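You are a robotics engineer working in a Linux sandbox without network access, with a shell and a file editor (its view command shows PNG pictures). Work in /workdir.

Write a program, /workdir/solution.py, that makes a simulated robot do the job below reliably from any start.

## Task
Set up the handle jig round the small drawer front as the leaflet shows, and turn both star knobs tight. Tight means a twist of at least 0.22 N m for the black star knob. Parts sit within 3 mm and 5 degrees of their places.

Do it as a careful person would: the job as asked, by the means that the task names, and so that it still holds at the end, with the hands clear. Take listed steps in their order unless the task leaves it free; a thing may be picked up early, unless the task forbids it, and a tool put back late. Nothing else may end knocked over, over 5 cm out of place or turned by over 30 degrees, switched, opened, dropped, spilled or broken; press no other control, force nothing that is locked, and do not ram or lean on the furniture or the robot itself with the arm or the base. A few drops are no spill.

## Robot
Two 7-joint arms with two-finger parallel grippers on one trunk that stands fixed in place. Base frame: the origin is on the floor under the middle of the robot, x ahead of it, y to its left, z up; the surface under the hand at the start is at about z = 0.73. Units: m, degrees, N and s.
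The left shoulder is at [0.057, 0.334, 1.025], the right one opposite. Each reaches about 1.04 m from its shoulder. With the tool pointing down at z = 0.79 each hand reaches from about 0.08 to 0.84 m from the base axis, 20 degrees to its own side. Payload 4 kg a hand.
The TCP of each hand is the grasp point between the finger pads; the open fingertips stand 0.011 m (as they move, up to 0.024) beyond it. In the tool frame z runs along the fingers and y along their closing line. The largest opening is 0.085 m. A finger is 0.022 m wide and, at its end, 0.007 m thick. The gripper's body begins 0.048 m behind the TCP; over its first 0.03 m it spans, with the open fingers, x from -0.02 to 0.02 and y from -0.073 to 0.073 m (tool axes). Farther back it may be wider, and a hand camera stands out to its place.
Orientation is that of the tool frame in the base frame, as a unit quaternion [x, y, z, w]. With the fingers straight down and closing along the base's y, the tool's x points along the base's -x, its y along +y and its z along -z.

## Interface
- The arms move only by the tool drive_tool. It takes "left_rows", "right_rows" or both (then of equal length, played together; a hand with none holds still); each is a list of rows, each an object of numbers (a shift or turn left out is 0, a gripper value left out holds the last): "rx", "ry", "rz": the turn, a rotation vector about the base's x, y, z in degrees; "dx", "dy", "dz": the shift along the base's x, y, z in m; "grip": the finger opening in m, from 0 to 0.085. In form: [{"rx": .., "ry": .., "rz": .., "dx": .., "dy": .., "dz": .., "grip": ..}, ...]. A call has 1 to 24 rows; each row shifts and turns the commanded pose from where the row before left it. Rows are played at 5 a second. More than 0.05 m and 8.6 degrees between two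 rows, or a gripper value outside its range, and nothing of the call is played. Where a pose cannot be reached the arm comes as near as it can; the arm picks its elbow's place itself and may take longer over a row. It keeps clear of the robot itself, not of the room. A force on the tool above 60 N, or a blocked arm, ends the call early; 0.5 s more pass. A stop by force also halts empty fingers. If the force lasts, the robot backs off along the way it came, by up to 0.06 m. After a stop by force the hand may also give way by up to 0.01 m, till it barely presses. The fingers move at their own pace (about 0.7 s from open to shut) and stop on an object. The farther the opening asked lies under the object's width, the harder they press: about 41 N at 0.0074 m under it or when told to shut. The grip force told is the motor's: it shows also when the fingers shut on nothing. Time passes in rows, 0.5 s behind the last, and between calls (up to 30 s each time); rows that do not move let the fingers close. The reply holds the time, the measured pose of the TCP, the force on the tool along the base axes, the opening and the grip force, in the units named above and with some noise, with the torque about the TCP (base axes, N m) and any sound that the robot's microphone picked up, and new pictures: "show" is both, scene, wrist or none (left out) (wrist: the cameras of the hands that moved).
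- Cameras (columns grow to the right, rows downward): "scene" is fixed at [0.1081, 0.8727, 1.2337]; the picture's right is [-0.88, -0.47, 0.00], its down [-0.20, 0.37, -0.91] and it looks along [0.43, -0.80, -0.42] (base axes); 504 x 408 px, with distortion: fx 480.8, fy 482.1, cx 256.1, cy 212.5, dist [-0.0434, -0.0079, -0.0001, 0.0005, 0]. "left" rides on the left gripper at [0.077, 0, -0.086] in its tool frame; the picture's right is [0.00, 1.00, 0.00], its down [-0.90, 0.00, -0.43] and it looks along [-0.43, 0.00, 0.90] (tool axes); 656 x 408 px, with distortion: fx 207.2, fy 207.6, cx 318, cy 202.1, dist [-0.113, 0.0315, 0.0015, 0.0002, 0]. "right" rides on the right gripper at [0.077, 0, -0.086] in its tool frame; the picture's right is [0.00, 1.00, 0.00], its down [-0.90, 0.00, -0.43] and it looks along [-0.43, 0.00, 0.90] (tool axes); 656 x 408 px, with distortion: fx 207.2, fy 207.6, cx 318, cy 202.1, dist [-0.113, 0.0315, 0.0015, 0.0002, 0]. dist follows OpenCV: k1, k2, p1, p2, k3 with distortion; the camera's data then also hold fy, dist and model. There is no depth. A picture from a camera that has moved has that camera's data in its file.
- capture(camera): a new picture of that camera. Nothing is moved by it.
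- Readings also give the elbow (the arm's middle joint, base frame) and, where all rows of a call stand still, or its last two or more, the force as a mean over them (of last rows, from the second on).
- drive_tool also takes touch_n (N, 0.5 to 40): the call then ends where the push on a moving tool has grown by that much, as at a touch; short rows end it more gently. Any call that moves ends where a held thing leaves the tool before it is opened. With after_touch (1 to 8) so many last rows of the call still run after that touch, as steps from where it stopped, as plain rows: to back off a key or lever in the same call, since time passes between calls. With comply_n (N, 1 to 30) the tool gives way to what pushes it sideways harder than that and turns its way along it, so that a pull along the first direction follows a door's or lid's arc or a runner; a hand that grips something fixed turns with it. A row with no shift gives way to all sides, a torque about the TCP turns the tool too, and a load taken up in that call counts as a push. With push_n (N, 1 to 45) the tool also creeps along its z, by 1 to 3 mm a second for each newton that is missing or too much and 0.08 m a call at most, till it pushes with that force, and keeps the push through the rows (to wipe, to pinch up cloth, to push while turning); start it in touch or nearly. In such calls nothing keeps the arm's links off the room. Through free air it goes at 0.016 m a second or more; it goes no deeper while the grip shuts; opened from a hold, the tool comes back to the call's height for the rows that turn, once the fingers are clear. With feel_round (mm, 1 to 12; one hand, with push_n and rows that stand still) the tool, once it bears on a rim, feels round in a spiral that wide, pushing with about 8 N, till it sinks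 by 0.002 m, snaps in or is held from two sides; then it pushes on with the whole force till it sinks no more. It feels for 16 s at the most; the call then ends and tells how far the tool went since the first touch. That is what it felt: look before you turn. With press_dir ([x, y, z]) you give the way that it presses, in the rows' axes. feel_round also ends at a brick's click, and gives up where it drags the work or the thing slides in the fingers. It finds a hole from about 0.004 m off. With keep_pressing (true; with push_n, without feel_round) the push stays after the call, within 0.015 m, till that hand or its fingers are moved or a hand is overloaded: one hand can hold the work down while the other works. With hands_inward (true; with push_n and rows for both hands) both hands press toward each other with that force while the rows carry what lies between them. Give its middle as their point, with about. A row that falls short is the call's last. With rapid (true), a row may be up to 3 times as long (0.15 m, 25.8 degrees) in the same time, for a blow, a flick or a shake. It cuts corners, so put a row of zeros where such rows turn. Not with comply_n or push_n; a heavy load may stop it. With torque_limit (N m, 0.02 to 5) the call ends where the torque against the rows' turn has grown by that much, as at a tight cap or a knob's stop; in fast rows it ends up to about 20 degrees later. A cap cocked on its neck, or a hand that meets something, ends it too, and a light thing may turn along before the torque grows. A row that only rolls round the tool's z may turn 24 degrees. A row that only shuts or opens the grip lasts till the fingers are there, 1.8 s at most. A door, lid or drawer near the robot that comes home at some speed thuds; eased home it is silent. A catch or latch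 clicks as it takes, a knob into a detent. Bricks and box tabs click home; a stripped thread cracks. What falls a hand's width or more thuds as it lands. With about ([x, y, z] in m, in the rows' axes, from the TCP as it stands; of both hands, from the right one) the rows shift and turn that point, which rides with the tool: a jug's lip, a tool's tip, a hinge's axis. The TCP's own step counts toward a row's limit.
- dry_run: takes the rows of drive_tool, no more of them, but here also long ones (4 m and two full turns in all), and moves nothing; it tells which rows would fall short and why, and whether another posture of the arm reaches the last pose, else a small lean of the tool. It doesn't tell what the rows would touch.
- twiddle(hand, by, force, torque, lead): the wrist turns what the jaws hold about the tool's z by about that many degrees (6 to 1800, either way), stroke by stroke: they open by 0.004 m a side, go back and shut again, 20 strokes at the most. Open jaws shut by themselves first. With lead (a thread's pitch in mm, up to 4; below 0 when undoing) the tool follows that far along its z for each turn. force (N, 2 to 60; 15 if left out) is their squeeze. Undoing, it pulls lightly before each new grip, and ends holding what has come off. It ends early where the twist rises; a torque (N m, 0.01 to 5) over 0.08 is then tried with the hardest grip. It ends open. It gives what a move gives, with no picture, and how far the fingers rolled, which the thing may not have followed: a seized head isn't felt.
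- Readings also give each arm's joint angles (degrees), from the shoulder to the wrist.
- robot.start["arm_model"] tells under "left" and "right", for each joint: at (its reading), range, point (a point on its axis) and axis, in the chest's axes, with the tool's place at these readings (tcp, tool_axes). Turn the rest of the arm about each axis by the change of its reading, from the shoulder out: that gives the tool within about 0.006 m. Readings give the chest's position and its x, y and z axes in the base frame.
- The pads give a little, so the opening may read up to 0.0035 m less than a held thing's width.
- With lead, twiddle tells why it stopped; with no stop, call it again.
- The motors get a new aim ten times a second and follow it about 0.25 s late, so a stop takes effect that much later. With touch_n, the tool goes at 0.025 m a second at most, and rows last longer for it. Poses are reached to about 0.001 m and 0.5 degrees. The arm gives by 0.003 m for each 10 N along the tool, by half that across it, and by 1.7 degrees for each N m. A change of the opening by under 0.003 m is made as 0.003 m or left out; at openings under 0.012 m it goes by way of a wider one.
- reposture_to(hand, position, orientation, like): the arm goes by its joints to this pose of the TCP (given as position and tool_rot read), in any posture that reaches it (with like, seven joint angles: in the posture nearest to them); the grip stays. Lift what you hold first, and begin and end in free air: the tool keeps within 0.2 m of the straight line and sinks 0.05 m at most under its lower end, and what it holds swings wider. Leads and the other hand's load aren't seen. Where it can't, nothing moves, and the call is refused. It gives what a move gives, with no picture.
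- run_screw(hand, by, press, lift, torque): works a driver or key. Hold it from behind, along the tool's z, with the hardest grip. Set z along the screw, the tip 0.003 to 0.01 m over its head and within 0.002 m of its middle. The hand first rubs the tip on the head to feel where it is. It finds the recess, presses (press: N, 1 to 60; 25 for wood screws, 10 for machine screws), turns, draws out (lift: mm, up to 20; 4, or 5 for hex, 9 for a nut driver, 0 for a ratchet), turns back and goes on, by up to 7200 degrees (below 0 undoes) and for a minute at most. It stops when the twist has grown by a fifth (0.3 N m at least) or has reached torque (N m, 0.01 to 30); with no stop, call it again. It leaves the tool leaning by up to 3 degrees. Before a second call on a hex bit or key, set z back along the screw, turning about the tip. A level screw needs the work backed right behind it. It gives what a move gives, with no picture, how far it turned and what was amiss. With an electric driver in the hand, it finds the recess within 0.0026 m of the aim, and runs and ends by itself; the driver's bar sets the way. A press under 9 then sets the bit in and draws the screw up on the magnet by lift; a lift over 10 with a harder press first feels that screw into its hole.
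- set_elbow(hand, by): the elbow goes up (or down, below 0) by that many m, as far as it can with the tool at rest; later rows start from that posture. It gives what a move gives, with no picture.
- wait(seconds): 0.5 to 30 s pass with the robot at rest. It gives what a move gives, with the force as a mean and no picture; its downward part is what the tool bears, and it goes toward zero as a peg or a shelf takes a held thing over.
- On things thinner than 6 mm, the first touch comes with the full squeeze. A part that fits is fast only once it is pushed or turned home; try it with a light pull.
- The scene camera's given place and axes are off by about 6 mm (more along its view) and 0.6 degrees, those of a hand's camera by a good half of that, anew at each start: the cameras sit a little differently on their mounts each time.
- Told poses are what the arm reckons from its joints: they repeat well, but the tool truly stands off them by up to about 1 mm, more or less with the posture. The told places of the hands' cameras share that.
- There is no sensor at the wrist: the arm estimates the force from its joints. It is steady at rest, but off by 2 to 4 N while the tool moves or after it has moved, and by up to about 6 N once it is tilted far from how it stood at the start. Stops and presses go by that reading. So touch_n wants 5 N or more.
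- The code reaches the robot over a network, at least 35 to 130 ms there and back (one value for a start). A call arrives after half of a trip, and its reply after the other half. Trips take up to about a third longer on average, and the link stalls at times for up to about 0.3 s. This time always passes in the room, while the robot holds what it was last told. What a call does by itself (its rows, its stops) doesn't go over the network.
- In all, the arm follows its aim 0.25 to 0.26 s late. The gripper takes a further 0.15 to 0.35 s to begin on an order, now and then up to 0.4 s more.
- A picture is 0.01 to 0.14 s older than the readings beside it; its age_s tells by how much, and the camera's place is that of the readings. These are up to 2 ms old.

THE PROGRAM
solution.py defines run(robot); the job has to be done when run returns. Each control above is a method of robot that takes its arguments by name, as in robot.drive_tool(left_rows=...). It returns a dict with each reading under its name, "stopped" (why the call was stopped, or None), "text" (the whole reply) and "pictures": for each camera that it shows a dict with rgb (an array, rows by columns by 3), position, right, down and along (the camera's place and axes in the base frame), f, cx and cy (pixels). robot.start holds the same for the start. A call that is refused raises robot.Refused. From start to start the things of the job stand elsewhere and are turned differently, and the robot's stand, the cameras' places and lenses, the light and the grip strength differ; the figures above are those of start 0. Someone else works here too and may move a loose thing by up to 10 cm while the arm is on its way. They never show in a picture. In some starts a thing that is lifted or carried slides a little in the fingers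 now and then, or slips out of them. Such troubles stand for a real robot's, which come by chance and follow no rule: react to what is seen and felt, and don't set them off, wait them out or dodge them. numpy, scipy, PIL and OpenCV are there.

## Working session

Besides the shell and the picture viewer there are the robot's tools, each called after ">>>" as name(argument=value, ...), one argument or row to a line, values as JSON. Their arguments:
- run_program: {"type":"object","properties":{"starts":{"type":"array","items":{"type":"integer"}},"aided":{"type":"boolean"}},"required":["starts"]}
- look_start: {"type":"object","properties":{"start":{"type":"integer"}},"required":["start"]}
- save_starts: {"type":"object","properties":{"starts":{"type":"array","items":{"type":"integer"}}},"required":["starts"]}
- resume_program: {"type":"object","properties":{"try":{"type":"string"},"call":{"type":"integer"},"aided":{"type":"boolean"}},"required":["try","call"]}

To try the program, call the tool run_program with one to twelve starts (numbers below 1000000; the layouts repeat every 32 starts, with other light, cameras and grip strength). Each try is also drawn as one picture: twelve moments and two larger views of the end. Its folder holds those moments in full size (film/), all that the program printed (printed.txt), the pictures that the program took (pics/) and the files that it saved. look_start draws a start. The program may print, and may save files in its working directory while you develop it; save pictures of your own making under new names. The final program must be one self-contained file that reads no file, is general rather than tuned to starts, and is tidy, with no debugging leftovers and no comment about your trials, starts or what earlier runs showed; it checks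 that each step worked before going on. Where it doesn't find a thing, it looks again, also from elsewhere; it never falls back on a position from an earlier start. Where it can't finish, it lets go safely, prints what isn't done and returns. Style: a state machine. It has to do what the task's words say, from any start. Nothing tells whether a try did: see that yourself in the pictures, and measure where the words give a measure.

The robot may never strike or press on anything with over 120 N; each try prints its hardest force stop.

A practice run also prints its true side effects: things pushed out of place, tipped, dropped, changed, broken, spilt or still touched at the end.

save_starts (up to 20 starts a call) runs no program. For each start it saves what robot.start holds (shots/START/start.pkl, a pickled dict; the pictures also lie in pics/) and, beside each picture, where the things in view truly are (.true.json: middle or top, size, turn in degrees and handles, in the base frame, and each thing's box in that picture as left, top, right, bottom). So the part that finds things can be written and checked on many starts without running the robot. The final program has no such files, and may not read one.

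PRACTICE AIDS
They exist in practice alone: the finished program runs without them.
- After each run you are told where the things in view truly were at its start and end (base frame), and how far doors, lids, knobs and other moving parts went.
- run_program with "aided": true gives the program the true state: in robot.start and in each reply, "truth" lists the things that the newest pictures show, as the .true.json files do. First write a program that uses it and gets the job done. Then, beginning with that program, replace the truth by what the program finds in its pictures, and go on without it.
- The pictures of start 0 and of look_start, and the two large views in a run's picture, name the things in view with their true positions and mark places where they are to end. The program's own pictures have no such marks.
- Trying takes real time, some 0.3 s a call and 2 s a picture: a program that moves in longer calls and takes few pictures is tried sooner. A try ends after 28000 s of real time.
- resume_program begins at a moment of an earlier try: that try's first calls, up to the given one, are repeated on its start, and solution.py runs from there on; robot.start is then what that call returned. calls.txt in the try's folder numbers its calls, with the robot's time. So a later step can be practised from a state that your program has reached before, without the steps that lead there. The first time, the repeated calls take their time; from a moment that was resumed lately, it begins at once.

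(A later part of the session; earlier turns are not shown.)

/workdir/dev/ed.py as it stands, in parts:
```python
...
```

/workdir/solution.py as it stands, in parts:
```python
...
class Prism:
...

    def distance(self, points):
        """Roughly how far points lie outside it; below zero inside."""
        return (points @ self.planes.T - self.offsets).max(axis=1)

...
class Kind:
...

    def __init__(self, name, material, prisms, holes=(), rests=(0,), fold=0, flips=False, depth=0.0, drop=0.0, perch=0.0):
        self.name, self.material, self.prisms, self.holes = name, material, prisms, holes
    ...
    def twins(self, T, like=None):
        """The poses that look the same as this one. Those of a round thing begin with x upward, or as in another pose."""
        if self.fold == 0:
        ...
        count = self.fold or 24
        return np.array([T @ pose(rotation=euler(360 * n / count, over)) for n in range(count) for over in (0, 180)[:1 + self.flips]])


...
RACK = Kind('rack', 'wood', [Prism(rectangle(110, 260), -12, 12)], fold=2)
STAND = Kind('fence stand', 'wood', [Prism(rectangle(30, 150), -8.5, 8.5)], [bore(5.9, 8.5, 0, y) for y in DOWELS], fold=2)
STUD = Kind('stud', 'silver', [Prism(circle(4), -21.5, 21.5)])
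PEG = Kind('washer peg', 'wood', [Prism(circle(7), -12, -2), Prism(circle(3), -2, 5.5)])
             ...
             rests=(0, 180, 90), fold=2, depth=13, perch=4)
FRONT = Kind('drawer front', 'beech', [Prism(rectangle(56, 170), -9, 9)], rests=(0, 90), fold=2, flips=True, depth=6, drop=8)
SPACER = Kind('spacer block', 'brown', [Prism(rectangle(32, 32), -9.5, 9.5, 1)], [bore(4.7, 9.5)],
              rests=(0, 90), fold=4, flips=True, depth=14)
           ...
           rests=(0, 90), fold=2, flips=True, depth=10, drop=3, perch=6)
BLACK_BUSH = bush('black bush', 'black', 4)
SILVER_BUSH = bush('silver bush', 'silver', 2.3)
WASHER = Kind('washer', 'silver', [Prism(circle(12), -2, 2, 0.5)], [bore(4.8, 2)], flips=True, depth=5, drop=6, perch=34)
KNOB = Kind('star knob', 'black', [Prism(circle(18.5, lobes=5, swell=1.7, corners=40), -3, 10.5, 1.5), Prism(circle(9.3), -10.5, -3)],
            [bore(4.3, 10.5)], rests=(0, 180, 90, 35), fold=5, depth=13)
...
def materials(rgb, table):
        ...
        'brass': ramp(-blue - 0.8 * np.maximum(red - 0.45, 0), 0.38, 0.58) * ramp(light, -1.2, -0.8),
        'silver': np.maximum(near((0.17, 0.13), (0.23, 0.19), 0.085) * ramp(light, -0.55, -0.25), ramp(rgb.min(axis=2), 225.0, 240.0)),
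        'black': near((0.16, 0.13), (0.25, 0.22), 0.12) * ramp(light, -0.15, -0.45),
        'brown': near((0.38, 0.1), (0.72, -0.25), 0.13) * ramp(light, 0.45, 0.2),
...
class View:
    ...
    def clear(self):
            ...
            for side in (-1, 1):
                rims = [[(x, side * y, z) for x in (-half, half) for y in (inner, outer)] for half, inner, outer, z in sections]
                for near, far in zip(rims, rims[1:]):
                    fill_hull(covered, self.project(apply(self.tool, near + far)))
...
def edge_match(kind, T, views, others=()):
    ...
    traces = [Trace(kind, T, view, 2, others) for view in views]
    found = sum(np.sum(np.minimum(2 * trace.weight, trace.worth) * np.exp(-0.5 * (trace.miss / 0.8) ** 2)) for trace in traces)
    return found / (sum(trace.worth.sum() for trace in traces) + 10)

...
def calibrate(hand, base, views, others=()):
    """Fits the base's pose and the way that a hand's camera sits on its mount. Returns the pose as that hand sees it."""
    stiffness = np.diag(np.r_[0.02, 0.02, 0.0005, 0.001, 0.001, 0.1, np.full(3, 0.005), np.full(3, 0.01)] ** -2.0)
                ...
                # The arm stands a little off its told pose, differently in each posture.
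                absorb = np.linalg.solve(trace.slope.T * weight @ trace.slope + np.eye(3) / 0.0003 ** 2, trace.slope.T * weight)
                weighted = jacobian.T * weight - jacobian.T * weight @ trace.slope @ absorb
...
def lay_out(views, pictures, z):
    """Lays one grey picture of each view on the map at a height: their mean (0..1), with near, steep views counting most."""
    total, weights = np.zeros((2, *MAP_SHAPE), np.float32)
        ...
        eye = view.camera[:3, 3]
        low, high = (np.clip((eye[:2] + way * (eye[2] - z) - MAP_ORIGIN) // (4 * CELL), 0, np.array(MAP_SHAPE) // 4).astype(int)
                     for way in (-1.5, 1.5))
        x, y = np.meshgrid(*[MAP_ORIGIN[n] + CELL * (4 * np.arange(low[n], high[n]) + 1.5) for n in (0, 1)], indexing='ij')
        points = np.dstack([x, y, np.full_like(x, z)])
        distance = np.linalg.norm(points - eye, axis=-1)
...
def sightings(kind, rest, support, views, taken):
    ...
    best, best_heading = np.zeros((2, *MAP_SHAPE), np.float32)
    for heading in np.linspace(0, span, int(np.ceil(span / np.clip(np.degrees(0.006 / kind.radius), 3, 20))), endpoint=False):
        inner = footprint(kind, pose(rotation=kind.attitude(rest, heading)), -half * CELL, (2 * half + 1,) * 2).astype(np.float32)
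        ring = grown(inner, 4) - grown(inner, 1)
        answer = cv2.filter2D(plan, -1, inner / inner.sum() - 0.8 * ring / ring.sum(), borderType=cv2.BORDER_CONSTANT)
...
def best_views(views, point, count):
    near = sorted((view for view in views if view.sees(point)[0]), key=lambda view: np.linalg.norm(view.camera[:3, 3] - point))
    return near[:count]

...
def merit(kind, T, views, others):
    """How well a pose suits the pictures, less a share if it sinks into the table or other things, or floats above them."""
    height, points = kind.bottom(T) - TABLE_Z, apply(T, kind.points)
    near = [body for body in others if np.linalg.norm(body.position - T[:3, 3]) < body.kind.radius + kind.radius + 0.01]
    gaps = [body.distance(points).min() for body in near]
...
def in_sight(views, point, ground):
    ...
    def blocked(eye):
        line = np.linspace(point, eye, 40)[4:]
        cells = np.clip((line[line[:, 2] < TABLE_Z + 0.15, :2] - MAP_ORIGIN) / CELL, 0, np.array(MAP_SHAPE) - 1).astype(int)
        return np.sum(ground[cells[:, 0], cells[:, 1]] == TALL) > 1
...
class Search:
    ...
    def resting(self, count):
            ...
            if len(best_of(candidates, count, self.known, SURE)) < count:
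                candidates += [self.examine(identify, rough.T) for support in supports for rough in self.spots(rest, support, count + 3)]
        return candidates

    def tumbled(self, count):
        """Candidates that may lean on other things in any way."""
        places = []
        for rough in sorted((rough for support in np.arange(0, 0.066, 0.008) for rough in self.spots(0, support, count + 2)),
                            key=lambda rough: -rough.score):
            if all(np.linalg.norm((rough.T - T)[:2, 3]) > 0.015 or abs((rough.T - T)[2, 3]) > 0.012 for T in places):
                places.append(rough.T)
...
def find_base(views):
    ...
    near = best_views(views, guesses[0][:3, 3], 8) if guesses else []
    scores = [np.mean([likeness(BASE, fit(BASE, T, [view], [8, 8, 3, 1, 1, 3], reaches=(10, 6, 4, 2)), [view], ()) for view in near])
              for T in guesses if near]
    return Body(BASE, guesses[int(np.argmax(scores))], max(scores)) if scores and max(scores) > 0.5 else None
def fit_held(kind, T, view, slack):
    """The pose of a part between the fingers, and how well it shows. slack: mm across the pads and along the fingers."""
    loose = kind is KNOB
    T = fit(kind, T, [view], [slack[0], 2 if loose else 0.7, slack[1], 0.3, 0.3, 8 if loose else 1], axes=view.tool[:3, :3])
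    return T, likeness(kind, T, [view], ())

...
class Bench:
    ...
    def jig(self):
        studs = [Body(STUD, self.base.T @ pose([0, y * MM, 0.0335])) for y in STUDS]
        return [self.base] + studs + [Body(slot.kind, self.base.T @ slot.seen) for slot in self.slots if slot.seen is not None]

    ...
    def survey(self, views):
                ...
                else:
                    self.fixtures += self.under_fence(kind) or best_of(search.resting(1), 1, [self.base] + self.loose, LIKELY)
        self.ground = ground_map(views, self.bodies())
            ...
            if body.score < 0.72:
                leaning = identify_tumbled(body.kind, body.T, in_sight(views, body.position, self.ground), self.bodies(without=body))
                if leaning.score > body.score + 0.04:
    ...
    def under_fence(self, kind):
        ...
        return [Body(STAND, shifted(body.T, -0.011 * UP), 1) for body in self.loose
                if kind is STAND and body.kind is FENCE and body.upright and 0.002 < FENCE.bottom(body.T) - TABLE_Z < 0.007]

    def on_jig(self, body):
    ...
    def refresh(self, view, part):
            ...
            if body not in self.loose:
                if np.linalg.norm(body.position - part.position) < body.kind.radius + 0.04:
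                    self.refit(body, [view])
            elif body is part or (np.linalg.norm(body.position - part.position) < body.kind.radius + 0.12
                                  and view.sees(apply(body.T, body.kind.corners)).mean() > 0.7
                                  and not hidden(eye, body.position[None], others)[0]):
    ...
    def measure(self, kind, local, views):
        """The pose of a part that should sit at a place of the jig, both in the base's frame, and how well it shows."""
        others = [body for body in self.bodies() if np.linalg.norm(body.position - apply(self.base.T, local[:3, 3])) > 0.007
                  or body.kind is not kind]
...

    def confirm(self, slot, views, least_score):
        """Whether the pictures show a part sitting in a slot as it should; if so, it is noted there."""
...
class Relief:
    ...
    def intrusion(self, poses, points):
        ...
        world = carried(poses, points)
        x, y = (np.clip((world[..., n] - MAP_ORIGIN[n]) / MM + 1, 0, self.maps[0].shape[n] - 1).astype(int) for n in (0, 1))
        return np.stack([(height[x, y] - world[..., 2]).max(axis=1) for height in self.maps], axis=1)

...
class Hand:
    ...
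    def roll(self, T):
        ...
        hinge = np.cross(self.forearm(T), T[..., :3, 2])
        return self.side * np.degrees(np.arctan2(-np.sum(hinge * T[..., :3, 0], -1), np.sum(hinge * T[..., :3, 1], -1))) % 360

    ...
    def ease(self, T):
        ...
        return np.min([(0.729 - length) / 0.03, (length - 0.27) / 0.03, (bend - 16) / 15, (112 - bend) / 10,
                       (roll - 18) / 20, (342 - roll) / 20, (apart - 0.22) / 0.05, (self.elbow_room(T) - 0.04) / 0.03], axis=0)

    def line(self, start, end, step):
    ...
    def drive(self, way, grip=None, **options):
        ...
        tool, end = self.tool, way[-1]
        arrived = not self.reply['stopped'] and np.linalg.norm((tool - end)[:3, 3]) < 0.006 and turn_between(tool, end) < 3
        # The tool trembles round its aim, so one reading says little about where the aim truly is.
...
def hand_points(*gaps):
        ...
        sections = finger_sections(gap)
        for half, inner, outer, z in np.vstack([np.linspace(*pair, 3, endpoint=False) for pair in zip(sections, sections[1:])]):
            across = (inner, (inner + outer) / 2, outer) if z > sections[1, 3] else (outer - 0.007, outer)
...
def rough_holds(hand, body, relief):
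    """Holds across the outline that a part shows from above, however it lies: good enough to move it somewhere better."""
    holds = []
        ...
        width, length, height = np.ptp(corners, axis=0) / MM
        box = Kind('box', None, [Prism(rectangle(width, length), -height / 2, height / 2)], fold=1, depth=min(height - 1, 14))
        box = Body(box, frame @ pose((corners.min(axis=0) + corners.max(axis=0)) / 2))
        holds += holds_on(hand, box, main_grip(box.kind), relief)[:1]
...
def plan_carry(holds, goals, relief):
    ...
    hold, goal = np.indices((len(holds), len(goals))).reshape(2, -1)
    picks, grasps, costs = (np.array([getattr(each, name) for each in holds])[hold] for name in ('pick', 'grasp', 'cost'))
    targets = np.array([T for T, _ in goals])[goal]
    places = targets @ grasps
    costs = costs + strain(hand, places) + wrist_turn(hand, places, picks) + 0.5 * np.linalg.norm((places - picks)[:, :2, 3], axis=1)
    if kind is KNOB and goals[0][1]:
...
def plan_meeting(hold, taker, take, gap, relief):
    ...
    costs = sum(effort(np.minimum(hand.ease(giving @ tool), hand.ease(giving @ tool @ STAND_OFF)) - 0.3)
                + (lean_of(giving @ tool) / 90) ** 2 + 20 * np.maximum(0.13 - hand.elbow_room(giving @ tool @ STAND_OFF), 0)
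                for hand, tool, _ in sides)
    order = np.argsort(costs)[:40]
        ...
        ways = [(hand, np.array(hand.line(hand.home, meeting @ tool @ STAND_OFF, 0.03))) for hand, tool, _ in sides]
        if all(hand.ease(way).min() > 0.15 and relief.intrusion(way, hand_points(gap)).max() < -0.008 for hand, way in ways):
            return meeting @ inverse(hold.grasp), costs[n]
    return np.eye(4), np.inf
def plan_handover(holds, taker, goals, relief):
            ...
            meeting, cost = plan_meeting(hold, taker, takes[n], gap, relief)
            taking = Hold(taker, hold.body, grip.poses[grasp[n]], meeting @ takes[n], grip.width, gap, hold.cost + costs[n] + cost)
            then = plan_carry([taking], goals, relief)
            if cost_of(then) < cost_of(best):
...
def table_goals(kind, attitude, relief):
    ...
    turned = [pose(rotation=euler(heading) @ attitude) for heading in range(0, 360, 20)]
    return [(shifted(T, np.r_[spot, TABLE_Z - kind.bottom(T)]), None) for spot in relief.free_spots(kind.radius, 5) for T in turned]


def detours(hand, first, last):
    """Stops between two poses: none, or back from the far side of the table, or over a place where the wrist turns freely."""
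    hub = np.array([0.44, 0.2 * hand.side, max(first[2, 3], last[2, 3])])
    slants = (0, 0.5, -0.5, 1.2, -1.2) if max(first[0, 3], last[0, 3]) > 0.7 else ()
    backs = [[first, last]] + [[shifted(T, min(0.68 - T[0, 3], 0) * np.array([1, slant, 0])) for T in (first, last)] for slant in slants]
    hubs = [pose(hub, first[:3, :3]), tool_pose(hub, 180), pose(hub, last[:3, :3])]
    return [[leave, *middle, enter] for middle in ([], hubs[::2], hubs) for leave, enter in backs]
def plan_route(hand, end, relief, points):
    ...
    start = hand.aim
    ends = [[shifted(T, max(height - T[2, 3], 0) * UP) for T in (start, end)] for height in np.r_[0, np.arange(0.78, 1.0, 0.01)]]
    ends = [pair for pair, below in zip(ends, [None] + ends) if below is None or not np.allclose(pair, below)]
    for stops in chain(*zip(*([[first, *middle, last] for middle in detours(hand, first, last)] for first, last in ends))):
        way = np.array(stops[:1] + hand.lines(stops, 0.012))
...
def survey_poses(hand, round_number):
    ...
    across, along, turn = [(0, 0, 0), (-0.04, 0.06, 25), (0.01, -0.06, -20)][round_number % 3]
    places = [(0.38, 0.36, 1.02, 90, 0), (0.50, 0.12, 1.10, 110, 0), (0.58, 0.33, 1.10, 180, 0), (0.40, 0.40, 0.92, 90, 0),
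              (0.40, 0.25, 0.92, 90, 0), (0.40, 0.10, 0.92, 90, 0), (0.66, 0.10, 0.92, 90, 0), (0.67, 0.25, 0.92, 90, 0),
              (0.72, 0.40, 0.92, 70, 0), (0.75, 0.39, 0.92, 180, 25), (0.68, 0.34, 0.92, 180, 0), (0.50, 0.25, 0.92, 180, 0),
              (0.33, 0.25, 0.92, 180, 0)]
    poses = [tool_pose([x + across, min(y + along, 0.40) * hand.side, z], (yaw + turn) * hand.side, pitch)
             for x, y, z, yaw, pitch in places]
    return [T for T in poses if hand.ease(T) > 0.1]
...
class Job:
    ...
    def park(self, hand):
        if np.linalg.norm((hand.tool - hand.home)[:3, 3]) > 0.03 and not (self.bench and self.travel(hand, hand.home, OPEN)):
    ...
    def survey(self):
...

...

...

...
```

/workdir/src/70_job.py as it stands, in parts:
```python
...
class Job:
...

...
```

```bash
cd /workdir && cp -r src /tmp/src_before && python - <<'EOF'
exec(open('dev/ed.py').read())
import re,glob
for f in glob.glob('src/*.py'):
    s=open(f).read()
    s=re.sub(r'^# -{20,} (.*)$',lambda m:'# '+'-'*(117-len(m[1]))+' '+m[1],s,flags=re.M); open(f,'w').write(s)
sub(K,"rests=(0,), fold=0, flips=False, depth=0.0, drop=0.0, perch=0.0):","rests=(0,), fold=0, flips=False, depth=0, drop=0, perch=0):")
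sub(K,'"""The poses that look the same as this one. Those of a round thing begin with x upward, or as in another pose."""','"""The poses that look the same as this one. A round thing\'s begin with x upward, or as in another pose."""')
sub(K,"        return np.array([T @ pose(rotation=euler(360 * n / count, over)) for n in range(count) for over in (0, 180)[:1 + self.flips]])",
"""        return np.array([T @ pose(rotation=euler(360 * n / count, over))
                         for n in range(count) for over in ((0, 180) if self.flips else (0,))])""")
sub(K,"-8.5, 8.5)], [bore(5.9, 8.5, 0, y) for y in DOWELS], fold=2)","-8.5, 8.5)],\n             [bore(5.9, 8.5, 0, y) for y in DOWELS], fold=2)")
sub(K,"-9, 9)], rests=(0, 90), fold=2,","-9, 9)],\n             rests=(0, 90), fold=2,")
sub(K,"[bore(4.8, 2)], flips=True,","[bore(4.8, 2)],\n              flips=True,")
sub(K,"'black', [Prism(circle(18.5,","'black',\n            [Prism(circle(18.5,")
sub(V,"* ramp(light, -0.55, -0.25), ramp(rgb.min","* ramp(light, -0.55, -0.25),\n                             ramp(rgb.min")
sub(V,"for y in (inner, outer)] for half, inner, outer, z in sections]","for y in (inner, outer)]\n                        for half, inner, outer, z in sections]")
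sub(T,"(trace.miss / 0.8) ** 2)) for trace in traces)","(trace.miss / 0.8) ** 2))\n                for trace in traces)")
sub(T,"Fits the base's pose and the way that a hand's camera sits on its mount. Returns the pose as that hand sees it.","Fits the base's pose and how a hand's camera sits on its mount. Returns the pose as that hand sees it.")
sub(T,"                absorb = np.linalg.solve(trace.slope.T * weight @ trace.slope + np.eye(3) / 0.0003 ** 2, trace.slope.T * weight)",
"""                pull = trace.slope.T * weight
                absorb = np.linalg.solve(pull @ trace.slope + np.eye(3) / 0.0003 ** 2, pull)""")
sub(F,"Lays one grey picture of each view on the map at a height: their mean (0..1), with near, steep views counting most.","Lays a grey picture of each view on the map at a height: their mean (0..1); near, steep views count most.")
sub(F,"""        low, high = (np.clip((eye[:2] + way * (eye[2] - z) - MAP_ORIGIN) // (4 * CELL), 0, np.array(MAP_SHAPE) // 4).astype(int)
                     for way in (-1.5, 1.5))
        x, y = np.meshgrid(*[MAP_ORIGIN[n] + CELL * (4 * np.arange(low[n], high[n]) + 1.5) for n in (0, 1)], indexing='ij')
""","""        corners = eye[:2] + np.array([[-1.5], [1.5]]) * (eye[2] - z)
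        low, high = np.clip((corners - MAP_ORIGIN) // (4 * CELL), 0, np.array(MAP_SHAPE) // 4).astype(int)
        lines = [MAP_ORIGIN[n] + CELL * (4 * np.arange(low[n], high[n]) + 1.5) for n in (0, 1)]
        x, y = np.meshgrid(*lines, indexing='ij')
""")
sub(F,"""    for heading in np.linspace(0, span, int(np.ceil(span / np.clip(np.degrees(0.006 / kind.radius), 3, 20))), endpoint=False):
        inner = footprint(kind, pose(rotation=kind.attitude(rest, heading)), -half * CELL, (2 * half + 1,) * 2).astype(np.float32)
""","""    headings = int(np.ceil(span / np.clip(np.degrees(0.006 / kind.radius), 3, 20)))
    for heading in np.linspace(0, span, headings, endpoint=False):
        turned = pose(rotation=kind.attitude(rest, heading))
        inner = footprint(kind, turned, -half * CELL, (2 * half + 1,) * 2).astype(np.float32)
""")
sub(F,"""    near = sorted((view for view in views if view.sees(point)[0]), key=lambda view: np.linalg.norm(view.camera[:3, 3] - point))
    return near[:count]""","""    seeing = [view for view in views if view.sees(point)[0]]
    return sorted(seeing, key=lambda view: np.linalg.norm(view.camera[:3, 3] - point))[:count]""")
sub(F,"How well a pose suits the pictures, less a share if it sinks into the table or other things, or floats above them.","How well a pose suits the pictures, less a share if it sinks into the table or other things, or floats.")
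sub(F,"        cells = np.clip((line[line[:, 2] < TABLE_Z + 0.15, :2] - MAP_ORIGIN) / CELL, 0, np.array(MAP_SHAPE) - 1).astype(int)",
"""        low = line[line[:, 2] < TABLE_Z + 0.15]
        cells = np.clip((low[:, :2] - MAP_ORIGIN) / CELL, 0, np.array(MAP_SHAPE) - 1).astype(int)""")
sub(F,"[self.examine(identify, rough.T) for support in supports for rough","[self.examine(identify, rough.T)\n                               for support in supports for rough")
sub(F,"""        places = []
        for rough in sorted((rough for support in np.arange(0, 0.066, 0.008) for rough in self.spots(0, support, count + 2)),
                            key=lambda rough: -rough.score):
""","""        roughs = [rough for support in np.arange(0, 0.066, 0.008) for rough in self.spots(0, support, count + 2)]
        places = []
        for rough in sorted(roughs, key=lambda rough: -rough.score):
""")
sub(F,"""reaches=(10, 6, 4, 2)), [view], ()) for view in near])
              for T in guesses if near]""","""reaches=(10, 6, 4, 2)), [view], ())
                       for view in near]) for T in guesses if near]""")
sub(F,'''"""The pose of a part between the fingers, and how well it shows. slack: mm across the pads and along the fingers."""
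    loose = kind is KNOB
    T = fit(kind, T, [view], [slack[0], 2 if loose else 0.7, slack[1], 0.3, 0.3, 8 if loose else 1], axes=view.tool[:3, :3])
''','''"""The pose of a part between the fingers, and how well it shows. slack: mm across and along the fingers."""
    play, turn = (2, 8) if kind is KNOB else (0.7, 1)
    T = fit(kind, T, [view], [slack[0], play, slack[1], 0.3, 0.3, turn], axes=view.tool[:3, :3])
''')
sub(B,"        return [self.base] + studs + [Body(slot.kind, self.base.T @ slot.seen) for slot in self.slots if slot.seen is not None]",
"""        parts = [Body(slot.kind, self.base.T @ slot.seen) for slot in self.slots if slot.seen is not None]
        return [self.base] + studs + parts""")
sub(B,"self.fixtures += self.under_fence(kind) or best_of(search.resting(1), 1, [self.base] + self.loose, LIKELY)","self.fixtures += (self.under_fence(kind)\n                                      or best_of(search.resting(1), 1, [self.base] + self.loose, LIKELY))")
sub(B,"                leaning = identify_tumbled(body.kind, body.T, in_sight(views, body.position, self.ground), self.bodies(without=body))",
"""                seen_in = in_sight(views, body.position, self.ground)
                leaning = identify_tumbled(body.kind, body.T, seen_in, self.bodies(without=body))""")
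sub(B,"body.kind is FENCE and body.upright and 0.002","body.kind is FENCE and body.upright\n                and 0.002")
between(B,"        others = [body for body in self.bodies() if np.linalg.norm(body.position - apply(self.base.T, local","    def confirm",'''        place = self.base.T @ local
        others = [body for body in self.bodies()
                  if body.kind is not kind or np.linalg.norm(body.position - place[:3, 3]) > 0.007]
        guesses = [place @ pose(rotation=euler(turn)) for turn in (range(0, 72, 12) if kind is KNOB else [0])]
        poses = [fit(kind, T, views, [2, 2, 1.5, 1, 1, 5], others, reaches=(5, 3, 2, 2)) for T in guesses]
        scores = [likeness(kind, T, views, others) for T in poses]
        return inverse(self.base.T) @ poses[np.argmax(scores)], max(scores)

''')
sub(B,"0, self.maps[0].shape[n] - 1).astype(int) for n in (0, 1))","0, self.maps[0].shape[n] - 1).astype(int)\n                for n in (0, 1))")
sub(H,"        return self.side * np.degrees(np.arctan2(-np.sum(hinge * T[..., :3, 0], -1), np.sum(hinge * T[..., :3, 1], -1))) % 360",
"""        x, y = (np.sum(hinge * T[..., :3, n], axis=-1) for n in (0, 1))
        return self.side * np.degrees(np.arctan2(-x, y)) % 360""")
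sub(H,"(apart - 0.22) / 0.05, (self.elbow_room(T)","(apart - 0.22) / 0.05,\n                       (self.elbow_room(T)")
sub(H,"        arrived = not self.reply['stopped'] and np.linalg.norm((tool - end)[:3, 3]) < 0.006 and turn_between(tool, end) < 3",
"""        near = np.linalg.norm((tool - end)[:3, 3]) < 0.006 and turn_between(tool, end) < 3
        arrived = near and not self.reply['stopped']""")
sub(P,"        for half, inner, outer, z in np.vstack([np.linspace(*pair, 3, endpoint=False) for pair in zip(sections, sections[1:])]):",
"""        slices = np.vstack([np.linspace(*pair, 3, endpoint=False) for pair in zip(sections, sections[1:])])
        for half, inner, outer, z in slices:""")
sub(P,"Holds across the outline that a part shows from above, however it lies: good enough to move it somewhere better.","Holds across the outline that a part shows from above, however it lies: good enough to move it elsewhere.")
sub(P,"        box = Kind('box', None, [Prism(rectangle(width, length), -height / 2, height / 2)], fold=1, depth=min(height - 1, 14))\n        box = Body(box,",
"""        shape = Prism(rectangle(width, length), -height / 2, height / 2)
        box = Body(Kind('box', None, [shape], fold=1, depth=min(height - 1, 14)),
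                  """)
sub(P,"for each in holds])[hold] for name in ('pick', 'grasp', 'cost'))","for each in holds])[hold]\n                            for name in ('pick', 'grasp', 'cost'))")
sub(P,"    costs = costs + strain(hand, places) + wrist_turn(hand, places, picks) + 0.5 * np.linalg.norm((places - picks)[:, :2, 3], axis=1)",
"""    distances = np.linalg.norm((places - picks)[:, :2, 3], axis=1)
    costs = costs + strain(hand, places) + wrist_turn(hand, places, picks) + 0.5 * distances""")
sub(P,"/ 90) ** 2 + 20 * np.maximum(0.13","/ 90) ** 2\n                + 20 * np.maximum(0.13")
sub(P,"hand_points(gap)).max() < -0.008 for hand, way in ways):","hand_points(gap)).max() < -0.008\n               for hand, way in ways):")
sub(P,"meeting @ takes[n], grip.width, gap, hold.cost + costs[n] + cost)","meeting @ takes[n], grip.width, gap,\n                          hold.cost + costs[n] + cost)")
sub(P,"TABLE_Z - kind.bottom(T)]), None) for spot in","TABLE_Z - kind.bottom(T)]), None)\n            for spot in")
sub(P,"Stops between two poses: none, or back from the far side of the table, or over a place where the wrist turns freely.","Stops between two poses: none, or back from the table's far side, or over a place where the wrist turns freely.")
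sub(P,"for T in (first, last)] for slant in slants]","for T in (first, last)]\n                               for slant in slants]")
sub(P,"""    ends = [[shifted(T, max(height - T[2, 3], 0) * UP) for T in (start, end)] for height in np.r_[0, np.arange(0.78, 1.0, 0.01)]]
""","""    heights = np.r_[0, np.arange(0.78, 1.0, 0.01)]
    ends = [[shifted(T, max(height - T[2, 3], 0) * UP) for T in (start, end)] for height in heights]
""")
sub(P,"    for stops in chain(*zip(*([[first, *middle, last] for middle in detours(hand, first, last)] for first, last in ends))):",
"""    routes = [[[first, *middle, last] for middle in detours(hand, first, last)] for first, last in ends]
    for stops in chain(*zip(*routes)):""")
between(J,"    places = [(0.38, 0.36","    poses = [tool_pose([x + across",'''    places = [(0.38, 0.36, 1.02, 90, 0), (0.50, 0.12, 1.10, 110, 0), (0.58, 0.33, 1.10, 180, 0),
              (0.40, 0.40, 0.92, 90, 0), (0.40, 0.25, 0.92, 90, 0), (0.40, 0.10, 0.92, 90, 0),
              (0.66, 0.10, 0.92, 90, 0), (0.67, 0.25, 0.92, 90, 0), (0.72, 0.40, 0.92, 70, 0),
              (0.75, 0.39, 0.92, 180, 25), (0.68, 0.34, 0.92, 180, 0), (0.50, 0.25, 0.92, 180, 0),
              (0.33, 0.25, 0.92, 180, 0)]
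''')
sub(J,"        if np.linalg.norm((hand.tool - hand.home)[:3, 3]) > 0.03 and not (self.bench and self.travel(hand, hand.home, OPEN)):",
"""        away = np.linalg.norm((hand.tool - hand.home)[:3, 3]) > 0.03
        if away and not (self.bench and self.travel(hand, hand.home, OPEN)):""")
sub(J,"                hand.table_colour = np.nanmedian([table_colour(view.rgb) for view in views if view.hand is hand], axis=0)",
"""                colours = [table_colour(view.rgb) for view in views if view.hand is hand]
                hand.table_colour = np.nanmedian(colours, axis=0)""")
between(J,'        """Ways to bring a part into the jig directly',"    def best_plan",'''        """Ways to bring a part into the jig, directly or through the other hand, or to where there is more room."""
        kind, relief = body.kind, self.bench.relief(without=body)
        if purpose == 'fit' and body.upright:
            yield plan_carry(holds_on(hand, body, main_grip(kind), relief), slot_goals(self.bench, kind), relief)
        elif purpose == 'turn' and not body.upright:
            for grip in {main_grip(kind), spare_grip(kind)}:
                holds = holds_on(hand, body, grip, relief)
                yield plan_handover(holds, self.other(hand), slot_goals(self.bench, kind), relief)
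        elif purpose == 'shift':
            holds = holds_on(hand, body, main_grip(kind), relief)
            yield plan_carry(holds, table_goals(kind, nearest_rest(body), self.bench.relief()), relief)
        elif purpose == 'fetch out' and not kind.long:
            holds = rough_holds(hand, body, relief)
            yield plan_carry(holds, table_goals(kind, body.T[:3, :3], self.bench.relief()), relief)
        elif purpose == 'nudge':
            yield from nudges_of(hand, body, relief)

''')
sub(J,"""        in_the_way = [body for body in self.bench.loose if body not in parts
                      and any(np.linalg.norm(body.position - part.position) < body.kind.radius + 0.05 for part in parts)]
""","""        in_the_way = [body for body in self.bench.loose if body not in parts
                      and min(np.linalg.norm(body.position - part.position) for part in parts) < body.kind.radius + 0.05]
""".replace("and min(np.linalg.norm(body.position - part.position) for part in parts) < body.kind.radius + 0.05]","and any(body.near(part.position, 0.05) for part in parts)]"))
sub(K,"    def distance(self, points):\n        \"\"\"Roughly how far points lie outside its solid",'''    def near(self, point, margin):
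        return np.linalg.norm(self.position - point) < self.kind.radius + margin

    def distance(self, points):
        """Roughly how far points lie outside its solid''')
sub(B,"if np.linalg.norm(body.position - part.position) < body.kind.radius + 0.04:","if body.near(part.position, 0.04):")
sub(B,"(np.linalg.norm(body.position - part.position) < body.kind.radius + 0.12\n","(body.near(part.position, 0.12)\n")
sub(F,"if np.linalg.norm(body.position - T[:3, 3]) < body.kind.radius + kind.radius + 0.01]","if body.near(T[:3, 3], kind.radius + 0.01)]")
sub(J,"        return self.nudge if self.plan else self.setback(f'No hand can get at the {parts[0].kind.name}.', self.survey, 5)",
"""        if self.plan:
            return self.nudge
        return self.setback(f'No hand can get at the {parts[0].kind.name}.', self.survey, 5)""")
sub(J,"            self.plan.goal = min(slot.kind.twins(place, like=self.plan.goal), key=lambda T: turn_between(T, self.plan.goal))",
"""            twins = slot.kind.twins(place, like=self.plan.goal)
            self.plan.goal = min(twins, key=lambda T: turn_between(T, self.plan.goal))""")
sub(J,"        return self.setback(f'The {slot.kind.name} did not go in.', self.align if self.plan.misses < 3 else self.recover)",
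"""        then = self.align if self.plan.misses < 3 else self.recover
        return self.setback(f'The {slot.kind.name} did not go in.', then)""")
sub(J,"Gives a knob a first turn, bearing lightly on it, and tries with a light pull whether its thread has taken.","Gives a knob a first turn, bearing lightly on it, and tries with a light pull whether its thread took.")
EOF
./build.sh; for f in src/*.py; do awk -v f=$f 'length($0)>120{print f":"NR": "$0}' $f; done; python - <<'EOF'
import ast,re,collections
s=open('/workdir/solution.py').read(); t=ast.parse(s)
names=collections.Counter(re.findall(r'[A-Za-z_]\w*',s))
print([n for n,c in names.items() if c==1 and re.search(r'(def |class |import .*|^)'+n+r'\b\s*[=(,:\n]',s,re.M)])
EOF
grep -n "#" solution.py | grep -v -- "-----"
```

```text
 1923 11974 98170 solution.py
src/60_plan.py:303:     """Stops between two poses: none, or back from the table's far side, or over a place where the wrist turns freely."""
[]
414:        # Bright steel mirrors the table in its sides: only the faces that look upward stand out.
541:                # The arm stands a little off its told pose, differently in each posture.
809:    # Only what is broad, as a wall or the leaflet, is taken to be tall.
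1094:        # The tool trembles round its aim, so one reading says little about where the aim truly is.
1291:    # A long part swings into line between the pads, so the hand may roll a little to reach it.
1713:            # So flat a part is only caught by fingertips that stand on what it lies on.
1850:                # The arm is left straining against the part until a touch stops it.
```

```bash
cd /workdir && python - <<'EOF'
exec(open('dev/ed.py').read())
sub(P,"Stops between two poses: none, or back from the table's far side, or over a place where the wrist turns freely.","Stops between two poses: none, back from the table's far side, or over a place where the wrist turns freely.")
sub(G,"from dataclasses import",'''"""Sets up the handle jig round the small drawer front, step by step as the leaflet shows, and tightens its knobs.

Things are found by fitting their known shapes to the pictures of the two hand cameras. Each part is then picked
up, measured in the fingers, lowered into its place by touch, and looked at again before the next one is taken.
The state machine that does so is the class Job, at the end of this file.
"""
from dataclasses import''')
sub(J,'''        except self.robot.Refused as refusal:
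            if state == self.finish:
                return self.report
            return self.setback(f'A move was refused: {refusal}', self.survey if self.held is None else self.recover, 3)
''','''        except (self.robot.Refused, ValueError, cv2.error) as error:
            if state == self.finish:
                return self.report
            then = self.survey if self.held is None else self.recover
            return self.setback(f'A move or a measurement failed: {error}', then, 3)
''')
EOF
./build.sh dev; python dev/t9.py "[('045_start76',2),('045_start81',1008),('045_start84',887)]" 2>&1 | grep -v Gimbal
```

```text
  2043  12933 105759 solution.py
045_start76 2 23s missing [] ['rack', 'stand'] []
045_start81 1008 9s missing [] ['rack', 'stand'] ['star knob 0.68 err [-1.3 -1.4 -1.3] tilt 90/90']
045_start84 887 5s missing [] ['rack', 'stand'] []
```

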